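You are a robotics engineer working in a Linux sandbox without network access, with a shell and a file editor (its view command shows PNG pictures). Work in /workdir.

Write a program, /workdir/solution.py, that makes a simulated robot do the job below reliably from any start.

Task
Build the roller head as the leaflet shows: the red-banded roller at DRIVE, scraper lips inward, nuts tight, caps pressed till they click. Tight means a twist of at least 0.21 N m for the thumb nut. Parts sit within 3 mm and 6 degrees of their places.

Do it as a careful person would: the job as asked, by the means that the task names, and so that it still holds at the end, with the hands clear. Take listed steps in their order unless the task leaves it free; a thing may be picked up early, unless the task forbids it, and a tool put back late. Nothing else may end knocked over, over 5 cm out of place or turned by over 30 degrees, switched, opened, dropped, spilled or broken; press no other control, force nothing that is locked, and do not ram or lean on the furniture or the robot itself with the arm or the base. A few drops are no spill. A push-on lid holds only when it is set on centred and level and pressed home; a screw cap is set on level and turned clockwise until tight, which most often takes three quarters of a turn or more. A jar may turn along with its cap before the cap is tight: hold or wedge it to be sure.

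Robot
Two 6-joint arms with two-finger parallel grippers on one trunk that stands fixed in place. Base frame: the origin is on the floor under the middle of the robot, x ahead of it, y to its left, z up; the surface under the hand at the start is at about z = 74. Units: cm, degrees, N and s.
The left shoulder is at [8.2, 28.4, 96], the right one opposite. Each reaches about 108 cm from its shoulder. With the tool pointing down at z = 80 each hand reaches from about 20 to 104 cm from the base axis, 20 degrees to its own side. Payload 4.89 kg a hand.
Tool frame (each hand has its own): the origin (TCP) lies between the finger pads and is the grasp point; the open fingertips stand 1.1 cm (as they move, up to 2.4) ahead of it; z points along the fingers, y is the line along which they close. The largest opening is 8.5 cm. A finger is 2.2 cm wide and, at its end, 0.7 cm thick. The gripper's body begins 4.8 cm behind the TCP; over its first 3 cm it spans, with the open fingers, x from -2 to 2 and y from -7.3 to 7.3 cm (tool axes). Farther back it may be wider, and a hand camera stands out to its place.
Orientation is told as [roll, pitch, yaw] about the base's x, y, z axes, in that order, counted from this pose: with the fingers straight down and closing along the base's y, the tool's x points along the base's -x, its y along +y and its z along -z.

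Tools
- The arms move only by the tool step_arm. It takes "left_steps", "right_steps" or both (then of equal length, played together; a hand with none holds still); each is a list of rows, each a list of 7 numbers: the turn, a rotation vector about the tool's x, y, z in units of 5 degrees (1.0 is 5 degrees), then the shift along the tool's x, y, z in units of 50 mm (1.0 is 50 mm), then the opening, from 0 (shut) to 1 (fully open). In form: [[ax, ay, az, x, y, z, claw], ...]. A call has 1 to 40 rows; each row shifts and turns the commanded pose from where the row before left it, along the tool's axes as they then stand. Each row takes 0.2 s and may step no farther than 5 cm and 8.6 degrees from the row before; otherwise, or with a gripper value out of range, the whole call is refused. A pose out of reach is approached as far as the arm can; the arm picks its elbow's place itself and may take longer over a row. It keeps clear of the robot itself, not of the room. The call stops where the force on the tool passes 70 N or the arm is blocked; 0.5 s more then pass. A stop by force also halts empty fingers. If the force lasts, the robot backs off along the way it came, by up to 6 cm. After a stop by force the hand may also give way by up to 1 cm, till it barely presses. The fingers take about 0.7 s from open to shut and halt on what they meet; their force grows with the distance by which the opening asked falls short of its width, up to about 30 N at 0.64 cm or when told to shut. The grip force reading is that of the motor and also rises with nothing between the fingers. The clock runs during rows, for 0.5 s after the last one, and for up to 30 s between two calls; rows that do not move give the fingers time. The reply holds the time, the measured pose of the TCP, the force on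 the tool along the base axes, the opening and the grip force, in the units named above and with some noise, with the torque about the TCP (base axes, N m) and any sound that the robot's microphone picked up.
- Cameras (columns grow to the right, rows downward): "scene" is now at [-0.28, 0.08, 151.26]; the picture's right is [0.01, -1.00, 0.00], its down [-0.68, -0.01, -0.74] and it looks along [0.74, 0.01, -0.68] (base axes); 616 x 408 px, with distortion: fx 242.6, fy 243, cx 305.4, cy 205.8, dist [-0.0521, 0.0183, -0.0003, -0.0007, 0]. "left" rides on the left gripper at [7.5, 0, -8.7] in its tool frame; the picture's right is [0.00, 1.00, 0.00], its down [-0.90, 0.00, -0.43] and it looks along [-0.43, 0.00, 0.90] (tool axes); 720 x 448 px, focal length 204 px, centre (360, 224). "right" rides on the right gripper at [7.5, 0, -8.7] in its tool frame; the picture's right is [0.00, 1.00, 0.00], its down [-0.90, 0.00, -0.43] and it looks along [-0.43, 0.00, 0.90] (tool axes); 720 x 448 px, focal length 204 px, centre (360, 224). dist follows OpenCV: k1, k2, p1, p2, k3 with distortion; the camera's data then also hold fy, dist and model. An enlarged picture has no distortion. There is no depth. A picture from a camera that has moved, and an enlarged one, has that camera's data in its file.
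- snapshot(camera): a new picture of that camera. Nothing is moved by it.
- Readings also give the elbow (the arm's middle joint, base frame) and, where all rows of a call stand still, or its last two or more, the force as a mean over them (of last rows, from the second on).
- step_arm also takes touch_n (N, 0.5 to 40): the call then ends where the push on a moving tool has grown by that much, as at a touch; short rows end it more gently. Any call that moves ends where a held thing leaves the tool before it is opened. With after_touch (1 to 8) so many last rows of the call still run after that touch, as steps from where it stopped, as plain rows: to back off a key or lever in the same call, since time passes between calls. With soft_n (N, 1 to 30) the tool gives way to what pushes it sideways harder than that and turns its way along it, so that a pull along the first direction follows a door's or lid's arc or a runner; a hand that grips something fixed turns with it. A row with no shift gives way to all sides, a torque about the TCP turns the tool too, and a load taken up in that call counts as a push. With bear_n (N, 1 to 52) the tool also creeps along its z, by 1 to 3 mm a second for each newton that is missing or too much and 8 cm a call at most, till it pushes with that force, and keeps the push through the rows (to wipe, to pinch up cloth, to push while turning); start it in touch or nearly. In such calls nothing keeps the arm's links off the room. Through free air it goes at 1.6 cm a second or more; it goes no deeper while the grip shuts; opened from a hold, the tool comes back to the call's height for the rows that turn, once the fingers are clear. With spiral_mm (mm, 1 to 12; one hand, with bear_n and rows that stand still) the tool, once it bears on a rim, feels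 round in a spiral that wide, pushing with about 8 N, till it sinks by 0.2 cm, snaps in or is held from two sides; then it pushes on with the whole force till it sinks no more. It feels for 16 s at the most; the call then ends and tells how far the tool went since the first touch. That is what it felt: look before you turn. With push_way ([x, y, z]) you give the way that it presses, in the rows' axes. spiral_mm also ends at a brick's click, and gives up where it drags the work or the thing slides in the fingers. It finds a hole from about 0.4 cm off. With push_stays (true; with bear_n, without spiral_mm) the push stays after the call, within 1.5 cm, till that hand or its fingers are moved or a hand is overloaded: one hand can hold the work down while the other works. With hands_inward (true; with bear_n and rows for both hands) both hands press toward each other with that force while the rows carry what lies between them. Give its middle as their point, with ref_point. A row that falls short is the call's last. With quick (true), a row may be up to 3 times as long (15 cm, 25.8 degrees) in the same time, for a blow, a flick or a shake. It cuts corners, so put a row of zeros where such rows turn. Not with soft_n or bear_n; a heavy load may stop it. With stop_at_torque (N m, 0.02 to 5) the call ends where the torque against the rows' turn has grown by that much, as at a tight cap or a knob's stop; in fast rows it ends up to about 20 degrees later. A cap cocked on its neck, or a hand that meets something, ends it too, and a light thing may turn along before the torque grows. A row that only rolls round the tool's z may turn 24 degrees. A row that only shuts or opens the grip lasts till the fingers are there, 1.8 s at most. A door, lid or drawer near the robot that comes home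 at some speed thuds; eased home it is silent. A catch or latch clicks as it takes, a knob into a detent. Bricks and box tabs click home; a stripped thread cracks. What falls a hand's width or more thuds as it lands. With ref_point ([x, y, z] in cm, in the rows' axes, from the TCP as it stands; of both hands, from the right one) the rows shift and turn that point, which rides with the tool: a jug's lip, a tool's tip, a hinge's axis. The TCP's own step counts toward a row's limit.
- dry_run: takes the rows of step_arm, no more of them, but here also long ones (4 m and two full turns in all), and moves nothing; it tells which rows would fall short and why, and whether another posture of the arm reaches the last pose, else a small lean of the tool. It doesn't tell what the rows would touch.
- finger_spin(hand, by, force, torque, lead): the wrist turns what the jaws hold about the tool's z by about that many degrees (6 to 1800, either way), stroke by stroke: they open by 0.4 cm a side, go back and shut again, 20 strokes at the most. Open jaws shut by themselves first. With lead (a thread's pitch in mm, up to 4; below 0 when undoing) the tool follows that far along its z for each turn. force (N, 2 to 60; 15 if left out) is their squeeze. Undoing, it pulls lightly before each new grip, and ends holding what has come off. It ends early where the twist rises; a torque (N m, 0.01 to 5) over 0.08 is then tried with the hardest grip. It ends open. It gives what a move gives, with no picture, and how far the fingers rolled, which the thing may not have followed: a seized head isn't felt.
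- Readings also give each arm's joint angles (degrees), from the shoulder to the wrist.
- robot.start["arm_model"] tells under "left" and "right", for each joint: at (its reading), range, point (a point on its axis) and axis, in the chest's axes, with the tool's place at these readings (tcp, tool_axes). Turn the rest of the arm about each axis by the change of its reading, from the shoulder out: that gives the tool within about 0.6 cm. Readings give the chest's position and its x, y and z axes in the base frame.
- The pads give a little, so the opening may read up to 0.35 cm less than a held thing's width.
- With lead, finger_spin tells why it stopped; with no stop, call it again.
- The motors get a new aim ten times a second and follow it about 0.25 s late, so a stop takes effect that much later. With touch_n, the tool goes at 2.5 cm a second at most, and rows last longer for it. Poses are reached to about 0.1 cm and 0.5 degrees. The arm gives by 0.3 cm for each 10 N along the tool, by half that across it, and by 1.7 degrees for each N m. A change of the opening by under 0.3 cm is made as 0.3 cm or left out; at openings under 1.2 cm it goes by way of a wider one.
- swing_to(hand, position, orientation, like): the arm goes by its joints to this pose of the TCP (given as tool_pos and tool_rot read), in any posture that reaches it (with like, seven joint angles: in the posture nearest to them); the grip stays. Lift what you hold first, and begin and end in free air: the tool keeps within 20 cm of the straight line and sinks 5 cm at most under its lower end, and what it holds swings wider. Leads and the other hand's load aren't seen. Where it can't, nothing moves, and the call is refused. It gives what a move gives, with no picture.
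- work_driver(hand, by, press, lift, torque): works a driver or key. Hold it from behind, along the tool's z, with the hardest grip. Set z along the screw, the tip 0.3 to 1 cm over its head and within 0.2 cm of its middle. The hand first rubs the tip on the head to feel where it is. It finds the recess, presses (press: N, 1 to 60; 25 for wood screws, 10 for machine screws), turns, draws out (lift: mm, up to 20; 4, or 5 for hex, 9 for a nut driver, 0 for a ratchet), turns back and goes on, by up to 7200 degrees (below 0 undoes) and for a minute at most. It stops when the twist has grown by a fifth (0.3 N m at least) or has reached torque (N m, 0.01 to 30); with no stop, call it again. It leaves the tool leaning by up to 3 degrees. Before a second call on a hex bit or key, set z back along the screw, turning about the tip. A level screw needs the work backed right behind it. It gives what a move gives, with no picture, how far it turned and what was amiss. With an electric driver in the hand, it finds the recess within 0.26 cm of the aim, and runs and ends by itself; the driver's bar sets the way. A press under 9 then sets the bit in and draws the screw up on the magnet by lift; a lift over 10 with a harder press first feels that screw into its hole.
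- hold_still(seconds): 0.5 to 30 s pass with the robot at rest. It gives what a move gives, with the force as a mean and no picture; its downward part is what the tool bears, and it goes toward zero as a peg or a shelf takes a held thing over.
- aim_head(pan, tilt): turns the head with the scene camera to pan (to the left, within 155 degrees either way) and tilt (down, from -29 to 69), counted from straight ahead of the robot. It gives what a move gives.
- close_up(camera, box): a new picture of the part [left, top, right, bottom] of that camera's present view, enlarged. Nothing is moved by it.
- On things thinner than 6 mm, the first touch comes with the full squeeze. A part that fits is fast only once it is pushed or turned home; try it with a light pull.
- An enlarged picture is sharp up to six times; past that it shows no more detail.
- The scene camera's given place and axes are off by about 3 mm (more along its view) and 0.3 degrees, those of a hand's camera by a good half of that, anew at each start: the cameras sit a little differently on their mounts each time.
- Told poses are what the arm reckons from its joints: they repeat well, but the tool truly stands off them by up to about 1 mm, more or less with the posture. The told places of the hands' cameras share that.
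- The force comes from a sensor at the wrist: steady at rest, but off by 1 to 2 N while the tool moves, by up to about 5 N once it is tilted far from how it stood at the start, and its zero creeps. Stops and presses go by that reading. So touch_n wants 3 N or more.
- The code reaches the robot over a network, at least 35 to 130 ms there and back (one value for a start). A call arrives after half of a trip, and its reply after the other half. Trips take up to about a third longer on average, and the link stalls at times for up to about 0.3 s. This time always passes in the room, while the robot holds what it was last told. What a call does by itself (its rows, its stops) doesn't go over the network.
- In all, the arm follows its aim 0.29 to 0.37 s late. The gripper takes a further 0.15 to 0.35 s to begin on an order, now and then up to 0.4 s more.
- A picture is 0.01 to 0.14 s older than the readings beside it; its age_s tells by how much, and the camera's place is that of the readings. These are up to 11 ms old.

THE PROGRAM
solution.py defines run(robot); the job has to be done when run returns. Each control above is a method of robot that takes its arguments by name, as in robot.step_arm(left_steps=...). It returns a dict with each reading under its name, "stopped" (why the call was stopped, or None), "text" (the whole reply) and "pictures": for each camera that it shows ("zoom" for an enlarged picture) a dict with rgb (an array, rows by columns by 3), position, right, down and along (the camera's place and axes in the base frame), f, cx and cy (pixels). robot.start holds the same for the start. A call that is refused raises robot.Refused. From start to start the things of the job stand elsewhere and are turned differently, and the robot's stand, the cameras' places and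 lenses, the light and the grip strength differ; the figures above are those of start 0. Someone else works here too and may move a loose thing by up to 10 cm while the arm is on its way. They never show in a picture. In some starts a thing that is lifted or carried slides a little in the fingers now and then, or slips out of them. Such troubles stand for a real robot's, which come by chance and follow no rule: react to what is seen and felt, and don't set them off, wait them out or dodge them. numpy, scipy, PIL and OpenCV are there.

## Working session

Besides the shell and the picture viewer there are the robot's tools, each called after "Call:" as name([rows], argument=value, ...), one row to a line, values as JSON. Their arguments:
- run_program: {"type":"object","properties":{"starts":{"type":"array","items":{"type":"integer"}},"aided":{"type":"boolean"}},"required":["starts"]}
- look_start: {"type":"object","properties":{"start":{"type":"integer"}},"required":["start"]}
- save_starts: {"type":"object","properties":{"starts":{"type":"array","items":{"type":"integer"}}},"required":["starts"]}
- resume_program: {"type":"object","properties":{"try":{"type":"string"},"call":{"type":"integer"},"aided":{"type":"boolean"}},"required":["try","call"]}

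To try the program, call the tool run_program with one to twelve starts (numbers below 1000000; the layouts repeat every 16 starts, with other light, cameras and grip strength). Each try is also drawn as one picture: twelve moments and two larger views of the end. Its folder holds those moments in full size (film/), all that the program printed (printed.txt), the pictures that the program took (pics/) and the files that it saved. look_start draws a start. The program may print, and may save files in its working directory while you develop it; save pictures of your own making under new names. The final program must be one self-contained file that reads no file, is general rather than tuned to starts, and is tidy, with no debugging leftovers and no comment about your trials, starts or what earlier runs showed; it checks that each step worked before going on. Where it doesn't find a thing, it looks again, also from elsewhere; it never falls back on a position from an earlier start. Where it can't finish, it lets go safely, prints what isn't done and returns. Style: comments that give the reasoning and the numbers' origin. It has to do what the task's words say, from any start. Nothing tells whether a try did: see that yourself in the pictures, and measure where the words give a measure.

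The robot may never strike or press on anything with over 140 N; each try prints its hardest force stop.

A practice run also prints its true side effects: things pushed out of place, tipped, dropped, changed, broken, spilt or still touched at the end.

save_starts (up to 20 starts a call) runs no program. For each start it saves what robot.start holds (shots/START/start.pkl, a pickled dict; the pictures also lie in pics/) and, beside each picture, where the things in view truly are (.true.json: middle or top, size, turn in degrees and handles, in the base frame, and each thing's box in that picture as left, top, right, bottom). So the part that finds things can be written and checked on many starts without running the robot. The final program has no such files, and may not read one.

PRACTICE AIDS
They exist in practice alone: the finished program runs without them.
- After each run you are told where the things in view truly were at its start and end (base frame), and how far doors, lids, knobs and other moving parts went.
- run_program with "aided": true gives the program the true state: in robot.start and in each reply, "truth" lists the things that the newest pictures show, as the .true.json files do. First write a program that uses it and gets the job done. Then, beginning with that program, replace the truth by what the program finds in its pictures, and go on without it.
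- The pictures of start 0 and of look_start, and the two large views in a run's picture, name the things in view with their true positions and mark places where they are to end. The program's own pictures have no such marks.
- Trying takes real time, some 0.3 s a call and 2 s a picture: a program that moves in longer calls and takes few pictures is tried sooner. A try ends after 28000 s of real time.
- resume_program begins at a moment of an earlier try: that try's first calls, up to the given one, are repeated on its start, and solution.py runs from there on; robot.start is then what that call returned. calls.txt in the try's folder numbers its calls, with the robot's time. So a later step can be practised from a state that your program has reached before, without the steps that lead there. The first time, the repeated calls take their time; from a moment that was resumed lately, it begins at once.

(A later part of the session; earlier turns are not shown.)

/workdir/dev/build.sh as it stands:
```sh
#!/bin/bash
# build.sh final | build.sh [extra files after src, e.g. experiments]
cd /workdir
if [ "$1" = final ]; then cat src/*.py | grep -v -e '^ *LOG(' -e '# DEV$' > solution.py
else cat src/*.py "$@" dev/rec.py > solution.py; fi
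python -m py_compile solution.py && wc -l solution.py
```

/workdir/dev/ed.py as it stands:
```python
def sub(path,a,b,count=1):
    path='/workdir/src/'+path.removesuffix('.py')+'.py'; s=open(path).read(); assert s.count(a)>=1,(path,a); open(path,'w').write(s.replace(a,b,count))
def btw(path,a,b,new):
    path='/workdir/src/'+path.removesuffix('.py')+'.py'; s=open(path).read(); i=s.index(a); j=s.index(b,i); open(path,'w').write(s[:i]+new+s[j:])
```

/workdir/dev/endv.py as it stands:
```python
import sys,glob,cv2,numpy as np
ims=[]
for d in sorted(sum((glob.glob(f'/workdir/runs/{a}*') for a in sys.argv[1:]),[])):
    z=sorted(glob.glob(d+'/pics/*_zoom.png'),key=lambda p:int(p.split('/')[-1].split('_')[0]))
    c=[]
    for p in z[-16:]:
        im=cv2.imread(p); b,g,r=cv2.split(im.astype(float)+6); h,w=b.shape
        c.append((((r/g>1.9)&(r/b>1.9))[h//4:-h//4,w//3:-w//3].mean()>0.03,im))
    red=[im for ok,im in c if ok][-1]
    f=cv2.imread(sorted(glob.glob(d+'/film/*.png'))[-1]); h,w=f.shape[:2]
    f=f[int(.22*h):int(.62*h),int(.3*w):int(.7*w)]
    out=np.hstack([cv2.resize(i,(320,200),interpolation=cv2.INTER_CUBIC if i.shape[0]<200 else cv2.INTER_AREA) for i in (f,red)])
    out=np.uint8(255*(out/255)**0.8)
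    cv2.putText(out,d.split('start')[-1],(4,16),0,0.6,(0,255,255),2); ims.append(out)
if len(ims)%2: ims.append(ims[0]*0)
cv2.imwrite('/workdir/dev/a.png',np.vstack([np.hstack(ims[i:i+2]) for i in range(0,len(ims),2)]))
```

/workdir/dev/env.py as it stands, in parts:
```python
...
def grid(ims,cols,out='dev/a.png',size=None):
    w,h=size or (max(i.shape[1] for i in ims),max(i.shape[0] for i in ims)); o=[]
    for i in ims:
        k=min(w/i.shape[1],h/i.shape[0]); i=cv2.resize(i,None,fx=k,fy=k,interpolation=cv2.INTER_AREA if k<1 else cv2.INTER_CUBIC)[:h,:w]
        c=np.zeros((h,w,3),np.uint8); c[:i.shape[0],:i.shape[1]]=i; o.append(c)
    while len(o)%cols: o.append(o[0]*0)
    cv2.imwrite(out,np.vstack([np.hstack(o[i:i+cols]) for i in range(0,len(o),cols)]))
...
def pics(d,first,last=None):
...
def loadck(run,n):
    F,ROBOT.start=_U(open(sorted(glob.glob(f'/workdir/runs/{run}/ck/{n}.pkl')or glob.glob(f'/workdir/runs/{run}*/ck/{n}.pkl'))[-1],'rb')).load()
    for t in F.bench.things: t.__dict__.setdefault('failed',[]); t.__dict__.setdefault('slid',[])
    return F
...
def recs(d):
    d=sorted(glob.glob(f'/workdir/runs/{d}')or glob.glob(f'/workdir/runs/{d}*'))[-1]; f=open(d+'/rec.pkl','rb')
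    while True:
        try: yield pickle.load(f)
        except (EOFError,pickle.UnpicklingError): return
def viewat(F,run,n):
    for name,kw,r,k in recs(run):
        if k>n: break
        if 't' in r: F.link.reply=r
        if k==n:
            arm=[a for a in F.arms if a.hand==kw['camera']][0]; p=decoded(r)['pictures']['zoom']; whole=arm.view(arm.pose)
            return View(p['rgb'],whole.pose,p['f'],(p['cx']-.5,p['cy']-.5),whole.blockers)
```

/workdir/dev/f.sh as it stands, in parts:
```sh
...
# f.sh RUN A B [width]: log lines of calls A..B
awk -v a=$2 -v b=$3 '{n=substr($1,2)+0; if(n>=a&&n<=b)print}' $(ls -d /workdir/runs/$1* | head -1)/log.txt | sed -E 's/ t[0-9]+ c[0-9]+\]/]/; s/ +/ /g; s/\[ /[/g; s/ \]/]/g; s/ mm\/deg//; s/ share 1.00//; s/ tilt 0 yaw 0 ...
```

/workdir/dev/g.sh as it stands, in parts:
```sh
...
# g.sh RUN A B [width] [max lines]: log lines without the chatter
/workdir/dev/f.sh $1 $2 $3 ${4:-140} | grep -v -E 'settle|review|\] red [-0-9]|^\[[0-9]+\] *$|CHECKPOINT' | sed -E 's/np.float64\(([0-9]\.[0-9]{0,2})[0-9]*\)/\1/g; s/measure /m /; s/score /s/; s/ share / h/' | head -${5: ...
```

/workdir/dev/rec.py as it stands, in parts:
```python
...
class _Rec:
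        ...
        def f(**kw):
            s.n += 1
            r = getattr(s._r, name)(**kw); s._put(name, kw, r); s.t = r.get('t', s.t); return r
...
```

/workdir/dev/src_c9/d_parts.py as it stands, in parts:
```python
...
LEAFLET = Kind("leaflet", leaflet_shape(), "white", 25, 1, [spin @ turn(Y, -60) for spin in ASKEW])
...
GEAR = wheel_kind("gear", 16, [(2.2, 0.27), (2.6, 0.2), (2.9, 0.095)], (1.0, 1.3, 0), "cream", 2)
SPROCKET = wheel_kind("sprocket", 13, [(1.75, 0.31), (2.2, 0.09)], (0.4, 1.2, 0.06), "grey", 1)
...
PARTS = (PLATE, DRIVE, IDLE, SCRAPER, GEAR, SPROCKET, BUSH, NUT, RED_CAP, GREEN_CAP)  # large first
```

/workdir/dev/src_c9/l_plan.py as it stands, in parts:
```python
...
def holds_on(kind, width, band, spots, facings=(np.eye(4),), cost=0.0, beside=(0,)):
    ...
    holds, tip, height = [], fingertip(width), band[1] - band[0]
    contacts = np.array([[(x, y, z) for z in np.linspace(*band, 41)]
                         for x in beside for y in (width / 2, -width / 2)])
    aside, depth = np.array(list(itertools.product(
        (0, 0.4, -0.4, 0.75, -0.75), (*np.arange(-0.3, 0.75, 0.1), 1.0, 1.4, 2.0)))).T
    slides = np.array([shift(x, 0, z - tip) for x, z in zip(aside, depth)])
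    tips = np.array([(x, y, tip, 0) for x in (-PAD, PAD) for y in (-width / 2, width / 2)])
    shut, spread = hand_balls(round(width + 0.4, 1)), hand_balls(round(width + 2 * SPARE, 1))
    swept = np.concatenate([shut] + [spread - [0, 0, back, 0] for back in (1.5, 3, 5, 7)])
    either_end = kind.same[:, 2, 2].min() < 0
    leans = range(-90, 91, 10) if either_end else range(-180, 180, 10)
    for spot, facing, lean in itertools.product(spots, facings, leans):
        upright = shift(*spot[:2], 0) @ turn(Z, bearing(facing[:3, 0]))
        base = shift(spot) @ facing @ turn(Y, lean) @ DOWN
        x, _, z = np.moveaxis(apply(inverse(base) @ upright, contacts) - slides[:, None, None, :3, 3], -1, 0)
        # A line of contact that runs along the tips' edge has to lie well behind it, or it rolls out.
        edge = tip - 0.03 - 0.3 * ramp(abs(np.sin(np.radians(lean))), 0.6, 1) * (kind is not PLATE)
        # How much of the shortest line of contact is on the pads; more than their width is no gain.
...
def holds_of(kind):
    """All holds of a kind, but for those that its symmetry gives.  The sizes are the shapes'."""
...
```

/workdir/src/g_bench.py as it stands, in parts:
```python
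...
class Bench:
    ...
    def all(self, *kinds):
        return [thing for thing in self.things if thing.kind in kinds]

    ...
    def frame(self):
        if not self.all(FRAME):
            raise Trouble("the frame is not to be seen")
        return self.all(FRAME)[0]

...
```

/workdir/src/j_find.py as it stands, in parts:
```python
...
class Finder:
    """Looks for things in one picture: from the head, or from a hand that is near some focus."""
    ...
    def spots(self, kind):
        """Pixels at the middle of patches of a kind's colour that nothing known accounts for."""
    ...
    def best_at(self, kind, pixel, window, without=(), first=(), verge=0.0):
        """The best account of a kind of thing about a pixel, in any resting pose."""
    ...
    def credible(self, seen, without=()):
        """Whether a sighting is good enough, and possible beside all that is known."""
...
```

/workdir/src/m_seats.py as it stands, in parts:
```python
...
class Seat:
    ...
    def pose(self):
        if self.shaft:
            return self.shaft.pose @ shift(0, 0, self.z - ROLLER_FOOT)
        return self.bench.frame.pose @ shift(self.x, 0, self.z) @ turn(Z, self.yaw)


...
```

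View /workdir/dev/a.png

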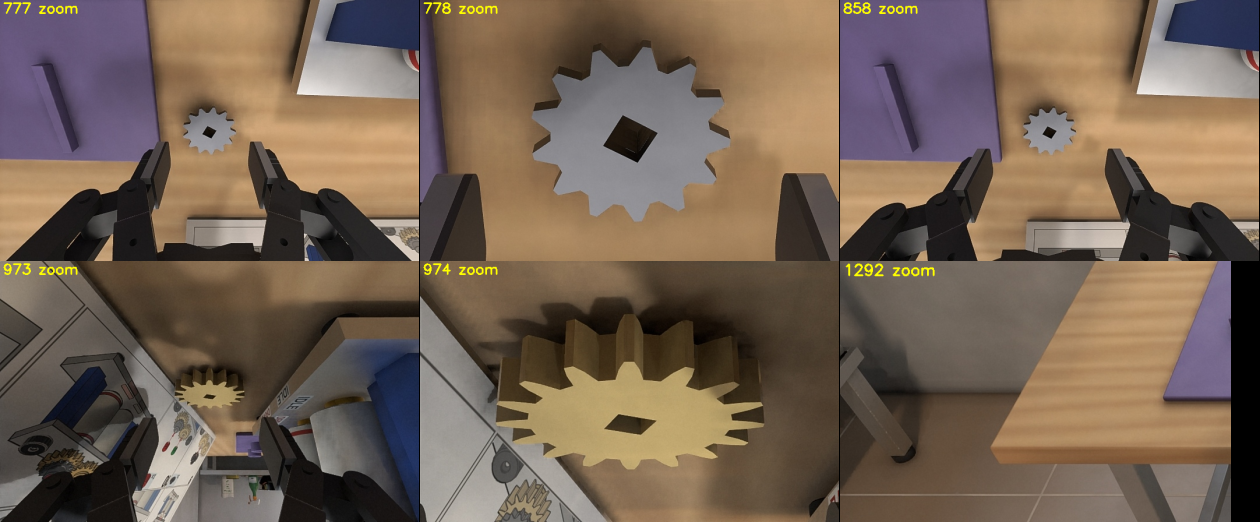

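```bash
cd /workdir && export OPENBLAS_NUM_THREADS=1; c() { sed -E 's/ t[0-9]+ c[0-9]+//; s/ +/ /g; s/np.float64//g' | cut -c1-${1:-150}; }; awk -F'[][ ]' '$2>=968 && $2<=1080' runs/036_start249/log.txt | grep -E 'review gear|measure gear| at |gripped' | c 120 | head -8; cat > /tmp/h.py <<'EOF'
exec(open('/workdir/dev/env.py').read())
t=time.process_time()
for k in PARTS:
    H=holds_of(k); print(k.name,len(H),sum(h.pose[2,2]>0 for h in H),end='; ')
print(time.process_time()-t)
EOF
python /tmp/h.py; python - <<'EOF'
exec(open('/workdir/dev/ed.py').read())
sub('l_plan','''    swept = np.concatenate([shut] + [spread - [0, 0, back, 0] for back in (1.5, 3, 5, 7)])
''','''    # The first steps back are short, or the sprocket's thin disc could pass between the pads' points.
    swept = np.concatenate([shut] + [spread - [0, 0, back, 0] for back in (0.3, 1.0, 1.5, 3, 5, 7)])
''')
EOF
python /tmp/h.py
python - <<'EOF'
exec(open('/workdir/dev/env.py').read())
for name,kw,r,n in recs('036_start249'):
    if 976<=n<=980: print(n,r.get('right_tool_pos'),r.get('right_tool_rot'),r.get('right_contact_force'),r.get('right_ft_torque'),r.get('right_opening'),(r.get('stopped') or '')[:60])
    if n==974: print([(t['name'],t['centre']) for t in r['truth'] if 'gear' in t['name']])
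    if n>981: break
F=loadck('036_start249',968); print([(t.kind.name,t.middle,t.pose[:3,3]) for t in F.bench.all(LEAFLET,GEAR)])
EOF
```

```text
[973] review gear [96.3 -4.31 74.86] tilt 180 yaw -29 score 0.83 share 1.00 colour 0.85 worth 16.1 moved [-0.01 -0.13 -0
[974] measure gear score 0.96 share 1.00 mm/deg [ 0.05 0.97 -0.4 -0.02 0.03 0.02]
[979] at [-0.27 -9.81 10.52 -0.18 0.11 0.1 ]
[979] gripped 6.8 5.8 [ 1.59 -1.98 0.7 ] 0.1
[998] review gear [96.3 -4.23 74.86] tilt 180 yaw -29 score 0.97 share 1.00 colour 0.82 worth 21.2 moved [-0.01 -0.01 0.
[1004] review gear [96.29 -4.23 74.88] tilt 180 yaw -29 score 0.98 share 1.00 colour 0.84 worth 21.4 moved [-0.01 -0. 0.
[1005] measure gear score 0.96 share 1.00 mm/deg [ 0.02 0.06 -0.23 -0.12 -0.03 -0.01]
[1011] at [-1.02 -3.94 3.92 -0.27 0.31 -0.1 ]
plate 3924 0; drive roller 1471 546; idle roller 1553 546; scraper 1712 0; gear 3608 1776; sprocket 2130 837; bush 570 280; nut 566 278; red cap 584 287; green cap 584 287; 8.808302156
plate 3924 0; drive roller 1471 546; idle roller 1553 546; scraper 1712 0; gear 3608 1776; sprocket 2124 831; bush 570 280; nut 566 278; red cap 584 287; green cap 584 287; 10.749430183000001
[('nylon gear', [85.9, -3.8, 88.7]), ('nylon gear', [96.3, -4.2, 74.7])]
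976 [95.97, -7.29, 79.83] [-0.6, -39.8, 83.6] [1.2, -2.5, 0.6] [0.21, 0.19, 0.18] 6.8 
977 [95.97, -7.28, 79.65] [0.1, -39.8, 83.2] [1.4, -2.1, 0.0] [0.23, 0.2, 0.19] 6.8 
978 [96.19, -5.93, 77.94] [0.1, -39.7, 83.2] [1.3, -2.2, 0.4] [0.18, 0.19, 0.19] 6.8 stopped in row 7 (right hand): the force on the tool changed
979 [96.19, -5.94, 77.99] [0.1, -39.8, 83.2] [1.7, -2.3, 0.7] [0.17, 0.24, 0.22] 6.8 
980 [96.19, -5.94, 77.99] [0.1, -39.8, 83.2] [1.5, -2.2, 0.7] [0.15, 0.21, 0.19] 6.8 Traceback (most recent call last):
  File "<stdin>", line 6, in <module>
  File "<string>", line 59, in loadck
IndexError: list index out of range
```

```bash
cd /workdir && export OPENBLAS_NUM_THREADS=1; c() { sed -E 's/ t[0-9]+ c[0-9]+//; s/ +/ /g; s/np.float64//g' | cut -c1-${1:-150}; }; awk -F'[][ ]' '$2>=1277 && $2<=1363' runs/036_start249/log.txt | grep -E 'sprocket' | c 200 | head -12; python - <<'EOF'
exec(open('/workdir/dev/env.py').read())
ims=pics('036_start249',1277,1277)+pics('036_start249',1294,1330)
print(len(ims)); grid([ims[0]]+ims[-11:],4,size=(320,200))
EOF
```

```text
[1277] measure sprocket score 0.11 share 0.97 mm/deg [ 0.63 0.49 2.89 1.75 12.16 -2.07]
[1277] measure sprocket score 0.07 share 0.98 mm/deg [0.29 2.42 0.46 0.97 9.34 0.75]
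[1277] measure sprocket score 0.12 share 1.00 mm/deg [ 0.5 -1.05 0.89 -0.85 -1.45 0.28]
[1277] measure sprocket score 0.14 share 1.00 mm/deg [ 0.83 -0.75 4.91 2.01 -0.57 -3.28]
[1277] measure sprocket score 0.16 share 1.00 mm/deg [ 0.85 -0.87 0.73 1.23 -2.27 -2.99]
[1277] measure sprocket score 0.16 share 1.00 mm/deg [ 0.36 -0.98 -3.84 0.34 -0.21 -3.17]
[1277] TROUBLE the sprocket at the DRIVE end is not in its place 
[1286] review sprocket [89.33 0.2 89.43] tilt 7 yaw 22 score 0.24 share 0.91 colour 0.75 worth -3.6 moved [ 2.76 -1.18 -0.36]
[1320] sprocket [85.14 -1.22 90.42] tilt 163 yaw 87 score 0.36 share 0.34 colour 0.36 worth 0.1
[1326] sprocket [101.33 1.03 74.93] tilt 16 yaw -135 score 0.35 share 1.00 colour 0.75 worth 0.0
[1346] sprocket [113.73 55.03 75.19] tilt 21 yaw 136 score 0.46 share 1.00 colour 0.31 worth 0.9
[1363] TROUBLE no sprocket is to be seen 
21
```

View /workdir/dev/a.png

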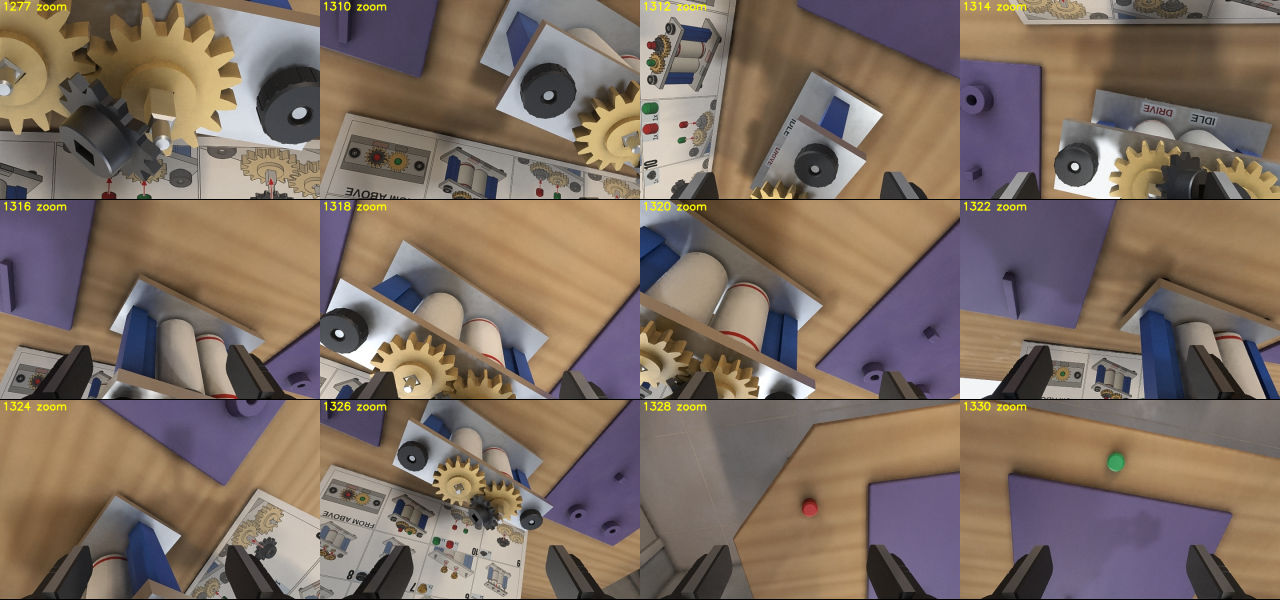

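```bash
cd /workdir && export OPENBLAS_NUM_THREADS=1; ls runs/036_start249/ck | sort -n | tail -4 | paste -sd' '; cat > /tmp/v.py <<'EOF'
exec(open('/workdir/dev/env.py').read())
F=loadck('036_start249',int(sys.argv[1])); b=F.bench; b.seats=[]
b.things=[t for t in b.things if t.kind is not SPROCKET]
for n in (1326,):
    v=viewat(F,'036_start249',n); f=Finder(v,b,b.frame.middle+10*Z)
    for spot in f.spots(SPROCKET):
        for verge in (0,1,2.5):
            s=f.best_at(SPROCKET,spot,0.6*4+0.2*2.3,verge=verge)
            if s and s.score>0.2: print(n,spot,verge,s,f.credible(s))
EOF
python /tmp/v.py $(ls runs/036_start249/ck | sort -n | tail -3 | head -1 | sed 's/.pkl//') | cut -c1-170
```

```text
1248.pkl 1289.pkl 1375.pkl 1460.pkl
1326 [372.5 252.5] 2.5 sprocket [88.26  1.57 89.3 ] tilt 2 yaw 16 score 0.24 share 0.76 colour 0.93 worth -3.0 False
1326 [347.5 227.5] 0 sprocket [89.89  2.36 87.41] tilt 5 yaw 13 score 0.25 share 0.59 colour 0.93 worth -2.2 False
1326 [697.5 402.5] 0 sprocket [102.61  58.67  74.85] tilt 160 yaw 161 score 0.24 share 0.58 colour 0.81 worth -1.7 False
1326 [697.5 402.5] 1 sprocket [102.61  58.67  74.85] tilt 160 yaw 161 score 0.24 share 0.58 colour 0.81 worth -1.7 False
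1326 [697.5 402.5] 2.5 sprocket [102.61  58.67  74.85] tilt 160 yaw 161 score 0.24 share 0.58 colour 0.81 worth -1.7 False
```

```bash
cd /workdir && dev/build.sh final && wc -l solution.py && awk 'length>110' solution.py | wc -l && python -c "import ast;ast.parse(open('solution.py').read())" && diff dev/final_v1.py solution.py; grep -n -i -E "truth|DEV|LOG|open\(|pickle|imwrite|start [0-9]" solution.py | head -20
```

```text
2879 solution.py
2879 solution.py
0
1016c1016,1017
<         return [plate for plate in self.all(PLATE) if plate.built] + self.all(FRAME)
---
>         flat = [thing for kind in (SPROCKET, GEAR, PLATE) for thing in self.all(kind) if thing.built]
>         return flat + self.all(FRAME)
1451,1452c1452,1454
<         if self.near and kind.colour not in ("white", "grey"):  # the ledges themselves are grey
<             grounds += bench.ledges()
---
>         if self.near:  # on a ledge of its own tint, a part makes no patch
>             alike = ("white", "grey") if kind.colour in ("white", "grey") else (kind.colour,)
>             grounds += [ledge for ledge in bench.ledges() if ledge.kind.colour not in alike]
1915c1917,1918
<     swept = np.concatenate([shut] + [spread - [0, 0, back, 0] for back in (1.5, 3, 5, 7)])
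---
>     # The first steps back are short, or the sprocket's thin disc could pass between the pads' points.
>     swept = np.concatenate([shut] + [spread - [0, 0, back, 0] for back in (0.3, 1.0, 1.5, 3, 5, 7)])
2339c2342
<         self.drops = {SCRAPER: (0, 2.6), PLATE: (0, 1.0), **dict.fromkeys(CAPS, (0, 0.6))}.get(kind, (0,))
---
>         self.drops = {SCRAPER: (0, 2.6), PLATE: (0, 1.0), **dict.fromkeys(CAPS, (0, 0.5))}.get(kind, (0,))
2668c2671
<         return self.lower(arm, shift(drop * Z) @ goal)
---
>         return self.lower(arm, shift(drop * Z) @ goal, seat.depth - drop)
2670,2671c2673,2677
<     def lower(self, arm, goal):
<         """Goes straight down till the load is at a pose's height; False if it stays on a rim."""
---
>     def lower(self, arm, goal, lead=np.inf):
>         """Goes straight down till the load is at a pose's height; False if it stays on a rim.
> 
>         lead tells how far down its guide that is.
>         """
2674a2681
>         within = min(within, lead - 0.25)  # a part is not held by its guide till the chamfers have passed
775:                level = int(np.clip(np.log2(spread / 1.5), 0, 3))
1369:    red, green, blue = cv2.split(np.log(cv2.GaussianBlur(rgb.astype(np.float32), (0, 0), 1) + 6))
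1422:        self.relief = cv2.morphologyEx(green, cv2.MORPH_GRADIENT, np.ones((5, 5))) / (green + 20)
1437:            cv2.morphologyEx(smooth, cv2.MORPH_OPEN, np.ones((9, 9), np.uint8)))
1553:        tones = np.log(sample(view.rgb, pixels) + 6.0) @ [1, -1, 0]
1760:            tones = [np.log(sample(view.rgb, view.project(points)) + 6.0) @ [1, -1, 0]
```

Call:
run_program(starts=[1016,1017,1018,1019,1020,1021,1022,1023])

```text
start 1016: the program ran to its end; ended at 1455 s after 792 calls; force stops 0; side effects: none; picture: runs/037_start1016/film.png
truly, at the start (base frame, cm): roller head frame middle [86.7, -5.5, 81.3], turned -90.0 degrees; bronze bush middle [71.6, -1.4, 74.9], turned -138.0 degrees; bronze bush middle [96.1, 20.3, 75.7], turned -59.0 degrees; bronze bush middle [73.3, -8.5, 74.9], turned -24.0 degrees; bronze bush middle [94.2, 33.7, 75.7], turned -42.0 degrees; idle roller middle [103.5, 24.7, 81.5], turned -87.0 degrees; roller scraper middle [85.2, 34.6, 79.6], turned -58.0 degrees; nylon gear middle [70.6, -16.1, 74.7], turned 107.0 degrees; drive roller middle [95.4, 11.0, 82.2], turned -41.0 degrees; roller scraper middle [86.7, 21.3, 79.6], turned -79.0 degrees; nylon gear middle [84.2, -34.3, 75.5], turned 36.0 degrees; bearing plate middle [95.2, -37.5, 76.3], turned -86.0 degrees; chain sprocket middle [97.1, -8.2, 74.7], turned -128.0 degrees; thumb nut middle [78.8, -19.9, 74.8], turned -129.0 degrees; green shaft cap middle [80.8, -43.3, 75.5], turned 173.0 degrees; thumb nut middle [69.1, -34.5, 74.8], turned -6.0 degrees
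truly, at the end (base frame, cm): roller head frame middle [86.7, -5.5, 81.3], turned -90.0 degrees; bronze bush middle [86.7, -2.9, 76.1], turned -18.0 degrees; bronze bush middle [86.7, -8.1, 76.1], turned -15.0 degrees; bronze bush middle [86.7, -8.1, 87.1], turned -102.0 degrees; idle roller middle [86.7, -2.9, 82.9], turned -90.0 degrees; roller scraper middle [86.7, -12.6, 81.0], turned 90.0 degrees; nylon gear middle [86.7, -2.9, 88.7], turned -180.0 degrees; drive roller middle [86.7, -8.1, 83.6], turned -58.0 degrees; roller scraper middle [86.7, 1.6, 81.0], turned -90.0 degrees; nylon gear middle [86.7, -8.1, 88.7], turned 124.0 degrees; bearing plate middle [86.7, -5.5, 86.7], turned 90.0 degrees; chain sprocket middle [86.7, -8.1, 90.1], turned -148.0 degrees; thumb nut middle [86.7, -13.5, 88.0], turned -138.0 degrees; green shaft cap middle [86.7, -2.9, 90.2], turned -156.0 degrees; thumb nut middle [86.7, 2.5, 88.0], turned 25.0 degrees; red shaft cap middle [86.7, -8.1, 91.6], turned 30.0 degrees
The roller head is built.

start 1017: the program ran to its end; ended at 1370 s after 779 calls; force stops 0; side effects: none; picture: runs/037_start1017/film.png
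truly, at the start (base frame, cm): roller head frame middle [86.3, -1.2, 81.3], turned 84.0 degrees; bronze bush middle [71.2, 9.3, 74.9], turned 57.0 degrees; bronze bush middle [68.4, 45.3, 74.9], turned -35.0 degrees; bronze bush middle [75.0, -0.8, 74.9], turned -71.0 degrees; bronze bush middle [66.9, -7.0, 74.9], turned 80.0 degrees; idle roller middle [94.8, 32.9, 81.5], turned -175.0 degrees; roller scraper middle [76.8, 38.7, 79.6], turned 18.0 degrees; nylon gear middle [75.3, -50.1, 74.7], turned -82.0 degrees; drive roller middle [98.2, 25.7, 82.2], turned 107.0 degrees; roller scraper middle [83.4, 29.0, 79.6], turned -50.0 degrees; nylon gear middle [76.6, -33.7, 75.5], turned -87.0 degrees; bearing plate middle [88.7, -29.5, 76.3], turned -90.0 degrees; chain sprocket middle [101.5, -29.0, 74.7], turned -7.0 degrees; thumb nut middle [74.1, -16.8, 75.6], turned 146.0 degrees; green shaft cap middle [64.1, -31.2, 74.7], turned 95.0 degrees; thumb nut middle [65.1, -21.8, 74.8], turned -127.0 degrees
truly, at the end (base frame, cm): roller head frame middle [86.3, -1.2, 81.3], turned 84.0 degrees; bronze bush middle [86.5, 1.4, 76.1], turned 50.0 degrees; bronze bush middle [86.5, 1.4, 87.1], turned -72.0 degrees; bronze bush middle [86.0, -3.7, 76.1], turned -122.0 degrees; bronze bush middle [86.0, -3.7, 87.1], turned 90.0 degrees; idle roller middle [86.0, -3.7, 82.9], turned 144.0 degrees; roller scraper middle [85.5, -8.3, 81.0], turned 83.0 degrees; nylon gear middle [86.5, 1.4, 88.7], turned -10.0 degrees; drive roller middle [86.5, 1.4, 83.6], turned 81.0 degrees; roller scraper middle [87.1, 5.9, 81.0], turned -96.0 degrees; nylon gear middle [86.0, -3.7, 88.7], turned -36.0 degrees; bearing plate middle [86.3, -1.2, 86.7], turned 84.0 degrees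; chain sprocket middle [86.5, 1.4, 90.1], turned -8.0 degrees; thumb nut middle [85.4, -9.1, 88.0], turned 110.0 degrees; green shaft cap middle [86.0, -3.7, 90.2], turned 150.0 degrees; thumb nut middle [87.1, 6.8, 88.0], turned -160.0 degrees
The roller head is built.

start 1018: the program ran to its end; ended at 1446 s after 817 calls; force stops 0; side effects: none; picture: runs/037_start1018/film.png
truly, at the start (base frame, cm): roller head frame middle [84.5, -4.6, 81.3], turned 46.0 degrees; bronze bush middle [69.2, 10.5, 74.9], turned -178.0 degrees; bronze bush middle [64.3, 26.9, 74.9], turned 38.0 degrees; bronze bush middle [65.7, 15.4, 74.9], turned 12.0 degrees; bronze bush middle [97.4, 9.1, 74.9], turned 82.0 degrees; idle roller middle [94.0, 38.9, 82.3], turned -56.0 degrees; roller scraper middle [87.6, 40.1, 79.6], turned -75.0 degrees; nylon gear middle [67.7, 0.1, 74.7], turned -178.0 degrees; drive roller middle [94.0, 22.3, 83.0], turned -24.0 degrees; roller scraper middle [78.0, 30.3, 79.6], turned -88.0 degrees; nylon gear middle [82.0, -30.8, 75.5], turned -89.0 degrees; bearing plate middle [92.0, -30.2, 76.3], turned -89.0 degrees; chain sprocket middle [76.2, -50.7, 74.7], turned 55.0 degrees; thumb nut middle [67.3, -6.4, 74.8], turned -50.0 degrees; green shaft cap middle [65.7, -34.2, 74.7], turned -161.0 degrees; thumb nut middle [73.2, -26.2, 75.6], turned -14.0 degrees
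truly, at the end (base frame, cm): roller head frame middle [84.5, -4.6, 81.3], turned 46.0 degrees; bronze bush middle [82.7, -6.5, 76.1], turned 168.0 degrees; bronze bush middle [86.3, -2.8, 87.1], turned 24.0 degrees; bronze bush middle [82.7, -6.5, 87.1], turned 0.0 degrees; bronze bush middle [86.3, -2.8, 76.1], turned 84.0 degrees; idle roller middle [82.7, -6.5, 82.9], turned -89.0 degrees; roller scraper middle [89.5, 0.5, 81.0], turned -134.0 degrees; nylon gear middle [82.7, -6.5, 88.7], turned -178.0 degrees; drive roller middle [86.3, -2.8, 83.6], turned -35.0 degrees; roller scraper middle [79.5, -9.7, 81.0], turned 46.0 degrees; nylon gear middle [86.3, -2.8, 88.7], turned -33.0 degrees; bearing plate middle [84.5, -4.6, 86.7], turned -134.0 degrees; chain sprocket middle [86.3, -2.8, 90.1], turned 55.0 degrees; thumb nut middle [78.9, -10.4, 88.0], turned -104.0 degrees; green shaft cap middle [82.7, -6.5, 90.2], turned -114.0 degrees; thumb nut middle [90.1, 1.1, 88.0], turned 4.0 degrees
The roller head is built.

start 1019: the program ran to its end; ended at 1738 s after 1087 calls; force stops 0; side effects: none; picture: runs/037_start1019/film.png
truly, at the start (base frame, cm): roller head frame middle [84.3, 1.1, 81.3], turned -8.0 degrees; bronze bush middle [73.6, 43.2, 75.7], turned 38.0 degrees; bronze bush middle [88.7, 13.3, 74.9], turned -110.0 degrees; bronze bush middle [88.7, 33.0, 75.7], turned -130.0 degrees; bronze bush middle [98.8, 29.8, 74.9], turned 118.0 degrees; idle roller middle [98.9, 39.0, 81.5], turned 43.0 degrees; roller scraper middle [80.7, 43.7, 79.6], turned -134.0 degrees; nylon gear middle [76.1, -40.0, 75.1], turned 82.0 degrees; drive roller middle [83.7, 15.4, 76.7], turned 134.0 degrees; roller scraper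 middle [79.2, 28.6, 79.6], turned -90.0 degrees; nylon gear middle [79.8, -28.8, 75.5], turned 60.0 degrees; bearing plate middle [88.7, -24.5, 76.3], turned -90.0 degrees; chain sprocket middle [68.6, -4.9, 74.7], turned 147.0 degrees; thumb nut middle [80.4, -10.1, 74.8], turned -121.0 degrees; green shaft cap middle [68.2, -25.6, 75.5], turned -124.0 degrees; thumb nut middle [63.0, -13.3, 74.8], turned -92.0 degrees
truly, at the end (base frame, cm): roller head frame middle [84.3, 1.1, 81.3], turned -8.0 degrees; bronze bush middle [86.9, 0.8, 87.1], turned -6.0 degrees; bronze bush middle [86.9, 0.8, 76.1], turned 112.0 degrees; bronze bush middle [81.7, 1.5, 87.1], turned 95.0 degrees; idle roller middle [81.7, 1.5, 82.9], turned 22.0 degrees; roller scraper middle [91.3, 0.2, 81.0], turned 171.0 degrees; nylon gear middle [86.9, 0.8, 88.7], turned -165.0 degrees; drive roller middle [86.9, 0.8, 83.6], turned 17.0 degrees; roller scraper middle [77.2, 2.1, 81.0], turned -8.0 degrees; nylon gear middle [81.7, 1.5, 88.7], turned 113.0 degrees; bearing plate middle [84.3, 1.2, 86.7], turned 172.0 degrees; chain sprocket middle [86.9, 0.8, 90.1], turned 107.0 degrees; thumb nut middle [76.3, 2.2, 88.0], turned 148.0 degrees; green shaft cap middle [81.7, 1.5, 90.2], turned -98.0 degrees; thumb nut middle [92.2, 0.0, 88.0], turned -120.0 degrees; red shaft cap middle [86.9, 0.8, 91.6], turned -2.0 degrees
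Setback: the nut slipped out of the fingers.
The roller head is built.

start 1020: the program ran to its end; ended at 1495 s after 818 calls; force stops 0; side effects: none; picture: runs/037_start1020/film.png
truly, at the start (base frame, cm): roller head frame middle [84.5, 7.9, 81.3], turned -158.0 degrees; bronze bush middle [72.7, 21.0, 74.9], turned -154.0 degrees; bronze bush middle [96.2, 56.1, 74.9], turned -113.0 degrees; bronze bush middle [69.7, 28.8, 74.9], turned 69.0 degrees; bronze bush middle [78.6, 57.8, 74.9], turned 67.0 degrees; idle roller middle [101.5, 43.8, 81.5], turned 81.0 degrees; roller scraper middle [90.3, 56.4, 75.9], turned -13.0 degrees; nylon gear middle [101.4, -22.7, 75.1], turned -96.0 degrees; drive roller middle [94.8, 28.6, 83.0], turned -26.0 degrees; roller scraper middle [87.7, 39.8, 79.6], turned -4.0 degrees; nylon gear middle [81.4, -22.8, 75.5], turned 115.0 degrees; bearing plate middle [93.7, -19.5, 76.3], turned -90.0 degrees; chain sprocket middle [83.7, -12.5, 75.5], turned 34.0 degrees; thumb nut middle [69.7, -1.1, 74.8], turned 49.0 degrees; green shaft cap middle [70.4, -24.4, 74.7], turned -46.0 degrees; thumb nut middle [71.4, -19.8, 75.1], turned 161.0 degrees
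truly, at the end (base frame, cm): roller head frame middle [84.5, 7.9, 81.3], turned -158.0 degrees; bronze bush middle [82.1, 6.9, 76.1], turned -176.0 degrees; bronze bush middle [86.8, 8.9, 87.1], turned -137.0 degrees; bronze bush middle [86.9, 8.9, 76.1], turned 46.0 degrees; bronze bush middle [82.1, 6.9, 87.1], turned 30.0 degrees; idle roller middle [86.8, 8.9, 82.9], turned 82.0 degrees; roller scraper middle [91.0, 10.6, 81.0], turned -158.0 degrees; nylon gear middle [82.1, 6.9, 88.7], turned -48.0 degrees; drive roller middle [82.1, 6.9, 83.6], turned -49.0 degrees; roller scraper middle [77.9, 5.2, 81.0], turned 22.0 degrees; nylon gear middle [86.8, 8.9, 88.7], turned 171.0 degrees; bearing plate middle [84.5, 7.9, 86.7], turned -158.0 degrees; chain sprocket middle [82.1, 6.9, 90.1], turned 41.0 degrees; thumb nut middle [77.1, 4.8, 88.0], turned 22.0 degrees; green shaft cap middle [86.8, 8.9, 90.2], turned -24.0 degrees; thumb nut middle [91.9, 10.9, 88.0], turned 2.0 degrees
Setback: the nut slipped out of the fingers.
The roller head is built.

start 1021: the program ran to its end; ended at 1711 s after 998 calls; force stops 0; side effects: none; picture: runs/037_start1021/film.png
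truly, at the start (base frame, cm): roller head frame middle [86.9, 9.6, 81.3], turned 12.0 degrees; bronze bush middle [95.4, 51.0, 75.7], turned 38.0 degrees; bronze bush middle [80.7, 20.3, 74.9], turned -9.0 degrees; bronze bush middle [84.7, 51.0, 75.7], turned 7.0 degrees; bronze bush middle [105.1, 11.4, 74.9], turned -174.0 degrees; idle roller middle [94.7, 30.4, 77.3], turned 17.0 degrees; roller scraper middle [76.6, 42.7, 79.6], turned 178.0 degrees; nylon gear middle [80.0, -12.5, 75.3], turned 30.0 degrees; drive roller middle [79.8, 28.1, 77.3], turned 106.0 degrees; roller scraper middle [85.6, 38.6, 79.6], turned 24.0 degrees; nylon gear middle [94.1, -23.1, 75.5], turned 76.0 degrees; bearing plate middle [102.0, -22.3, 76.3], turned -91.0 degrees; chain sprocket middle [76.1, -24.3, 74.7], turned -83.0 degrees; thumb nut middle [76.6, -2.4, 74.8], turned -108.0 degrees; green shaft cap middle [85.6, -25.8, 75.5], turned 166.0 degrees; thumb nut middle [82.0, -19.7, 75.6], turned 19.0 degrees
truly, at the end (base frame, cm): roller head frame middle [86.9, 9.6, 81.3], turned 12.0 degrees; bronze bush middle [84.3, 9.1, 87.1], turned -5.0 degrees; bronze bush middle [84.3, 9.1, 76.1], turned -12.0 degrees; bronze bush middle [89.4, 10.2, 76.1], turned 47.0 degrees; idle roller middle [84.3, 9.1, 82.9], turned -32.0 degrees; roller scraper middle [93.8, 11.1, 81.0], turned -168.0 degrees; nylon gear middle [84.3, 9.1, 88.7], turned 147.0 degrees; drive roller middle [89.4, 10.2, 83.6], turned 2.0 degrees; roller scraper middle [80.0, 8.1, 81.0], turned 12.0 degrees; nylon gear middle [89.4, 10.2, 88.7], turned 91.0 degrees; bearing plate middle [86.9, 9.6, 86.7], turned -168.0 degrees; chain sprocket middle [89.4, 10.2, 90.1], turned -88.0 degrees; thumb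 nut middle [79.1, 8.0, 88.0], turned -121.0 degrees; green shaft cap middle [84.3, 9.1, 90.2], turned -167.0 degrees; thumb nut middle [94.7, 11.3, 88.0], turned 25.0 degrees; red shaft cap middle [89.4, 10.2, 91.7], turned 150.0 degrees
Setback: the idle roller slipped out of the fingers.
Setback: the nut slipped out of the fingers.
The roller head is built.

start 1022: the program ran to its end; ended at 1719 s after 1020 calls; force stops 0; side effects: none; picture: runs/037_start1022/film.png
truly, at the start (base frame, cm): roller head frame middle [81.6, -0.6, 81.3], turned -178.0 degrees; bronze bush middle [90.7, 37.3, 74.9], turned -160.0 degrees; bronze bush middle [81.6, 37.8, 74.9], turned -76.0 degrees; bronze bush middle [77.2, -13.5, 74.9], turned -155.0 degrees; bronze bush middle [96.2, -9.6, 74.9], turned 62.0 degrees; idle roller middle [102.6, 28.3, 81.5], turned -75.0 degrees; roller scraper middle [81.1, 30.3, 79.6], turned -103.0 degrees; nylon gear middle [79.0, -55.0, 74.7], turned -127.0 degrees; drive roller middle [89.3, 11.7, 83.0], turned 109.0 degrees; roller scraper middle [85.4, 18.9, 79.6], turned -81.0 degrees; nylon gear middle [83.7, -35.0, 75.5], turned -90.0 degrees; bearing plate middle [93.7, -34.5, 76.3], turned -90.0 degrees; chain sprocket middle [91.5, -17.2, 74.7], turned 159.0 degrees; thumb nut middle [68.7, -9.1, 74.8], turned -118.0 degrees; green shaft cap middle [70.9, -38.0, 74.9], turned 55.0 degrees; thumb nut middle [68.0, -33.8, 74.8], turned 66.0 degrees
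truly, at the end (base frame, cm): roller head frame middle [81.6, -0.6, 81.3], turned -178.0 degrees; bronze bush middle [84.3, -0.5, 87.1], turned 11.0 degrees; bronze bush middle [79.0, -0.7, 87.1], turned -103.0 degrees; bronze bush middle [79.0, -0.7, 76.1], turned -136.0 degrees; idle roller middle [84.3, -0.6, 82.9], turned -72.0 degrees; roller scraper middle [88.8, -0.4, 81.0], turned -178.0 degrees; nylon gear middle [79.0, -0.7, 88.7], turned -93.0 degrees; drive roller middle [79.0, -0.7, 83.6], turned 89.0 degrees; roller scraper middle [74.5, -0.8, 81.0], turned 2.0 degrees; nylon gear middle [84.3, -0.6, 88.7], turned 18.0 degrees; bearing plate middle [81.7, -0.6, 86.7], turned 1.0 degrees; chain sprocket middle [79.1, -0.7, 90.1], turned 179.0 degrees; thumb nut middle [73.7, -0.8, 88.0], turned -132.0 degrees; green shaft cap middle [84.3, -0.6, 90.2], turned 91.0 degrees; thumb nut middle [89.6, -0.3, 88.0], turned 107.0 degrees; red shaft cap middle [79.0, -0.7, 91.6], turned -61.0 degrees
The roller head is built.

start 1023: the program ran to its end; ended at 1507 s after 880 calls; force stops 0; side effects: none; picture: runs/037_start1023/film.png
truly, at the start (base frame, cm): roller head frame middle [87.6, -2.0, 81.3], turned -93.0 degrees; bronze bush middle [75.5, 44.8, 74.9], turned 49.0 degrees; bronze bush middle [96.8, -5.4, 74.9], turned 136.0 degrees; bronze bush middle [97.5, 2.4, 74.9], turned 10.0 degrees; bronze bush middle [86.5, 46.3, 74.9], turned -92.0 degrees; idle roller middle [94.6, 47.8, 76.5], turned -179.0 degrees; roller scraper middle [79.8, 35.0, 79.6], turned -3.0 degrees; nylon gear middle [74.4, 4.8, 74.7], turned -116.0 degrees; drive roller middle [85.9, 16.1, 83.0], turned -156.0 degrees; roller scraper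 middle [79.7, 19.1, 79.6], turned -94.0 degrees; nylon gear middle [86.0, -39.5, 75.5], turned -84.0 degrees; bearing plate middle [95.9, -38.0, 76.3], turned -84.0 degrees; chain sprocket middle [70.5, -7.2, 74.7], turned 154.0 degrees; thumb nut middle [76.4, -19.2, 74.8], turned -32.0 degrees; green shaft cap middle [75.2, -40.3, 75.5], turned 76.0 degrees; thumb nut middle [68.7, -25.2, 74.8], turned 141.0 degrees
truly, at the end (base frame, cm): roller head frame middle [87.5, -2.0, 81.3], turned -92.0 degrees; bronze bush middle [87.4, -4.7, 87.1], turned 2.0 degrees; bronze bush middle [87.5, -4.6, 76.1], turned -21.0 degrees; idle roller middle [87.7, 0.6, 82.9], turned -64.0 degrees; roller scraper middle [87.3, -9.1, 81.0], turned 87.0 degrees; nylon gear middle [87.7, 0.6, 88.7], turned -153.0 degrees; drive roller middle [87.4, -4.7, 83.6], turned -157.0 degrees; roller scraper middle [87.9, 5.1, 81.0], turned -92.0 degrees; nylon gear middle [87.4, -4.7, 88.7], turned 24.0 degrees; bearing plate middle [87.6, -2.0, 86.7], turned 87.0 degrees; chain sprocket middle [87.4, -4.7, 90.1], turned 113.0 degrees; thumb nut middle [87.2, -10.0, 88.0], turned -44.0 degrees; green shaft cap middle [87.7, 0.6, 90.2], turned 117.0 degrees; thumb nut middle [87.9, 6.0, 88.0], turned 154.0 degrees; red shaft cap middle [87.4, -4.7, 91.6], turned -45.0 degrees
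Setback: the nut at the IDLE end is not tight.
Setback: the nut at the IDLE end is not tight.
Setback: the nut at the IDLE end is not tight.
Setback: the nut at the IDLE end is not tight.
The roller head is built.
```

```bash
cd /workdir && python dev/endv.py 037 && cat runs/037_start1023/printed.txt && grep -n "finger_spin" runs/037_start1023/calls.txt | head -40; ls runs/037_start1023
```

```text
Setback: the nut at the IDLE end is not tight.
Setback: the nut at the IDLE end is not tight.
Setback: the nut at the IDLE end is not tight.
Setback: the nut at the IDLE end is not tight.
The roller head is built.
calls.txt
film
film.png
pics
printed.txt
solution.py
```

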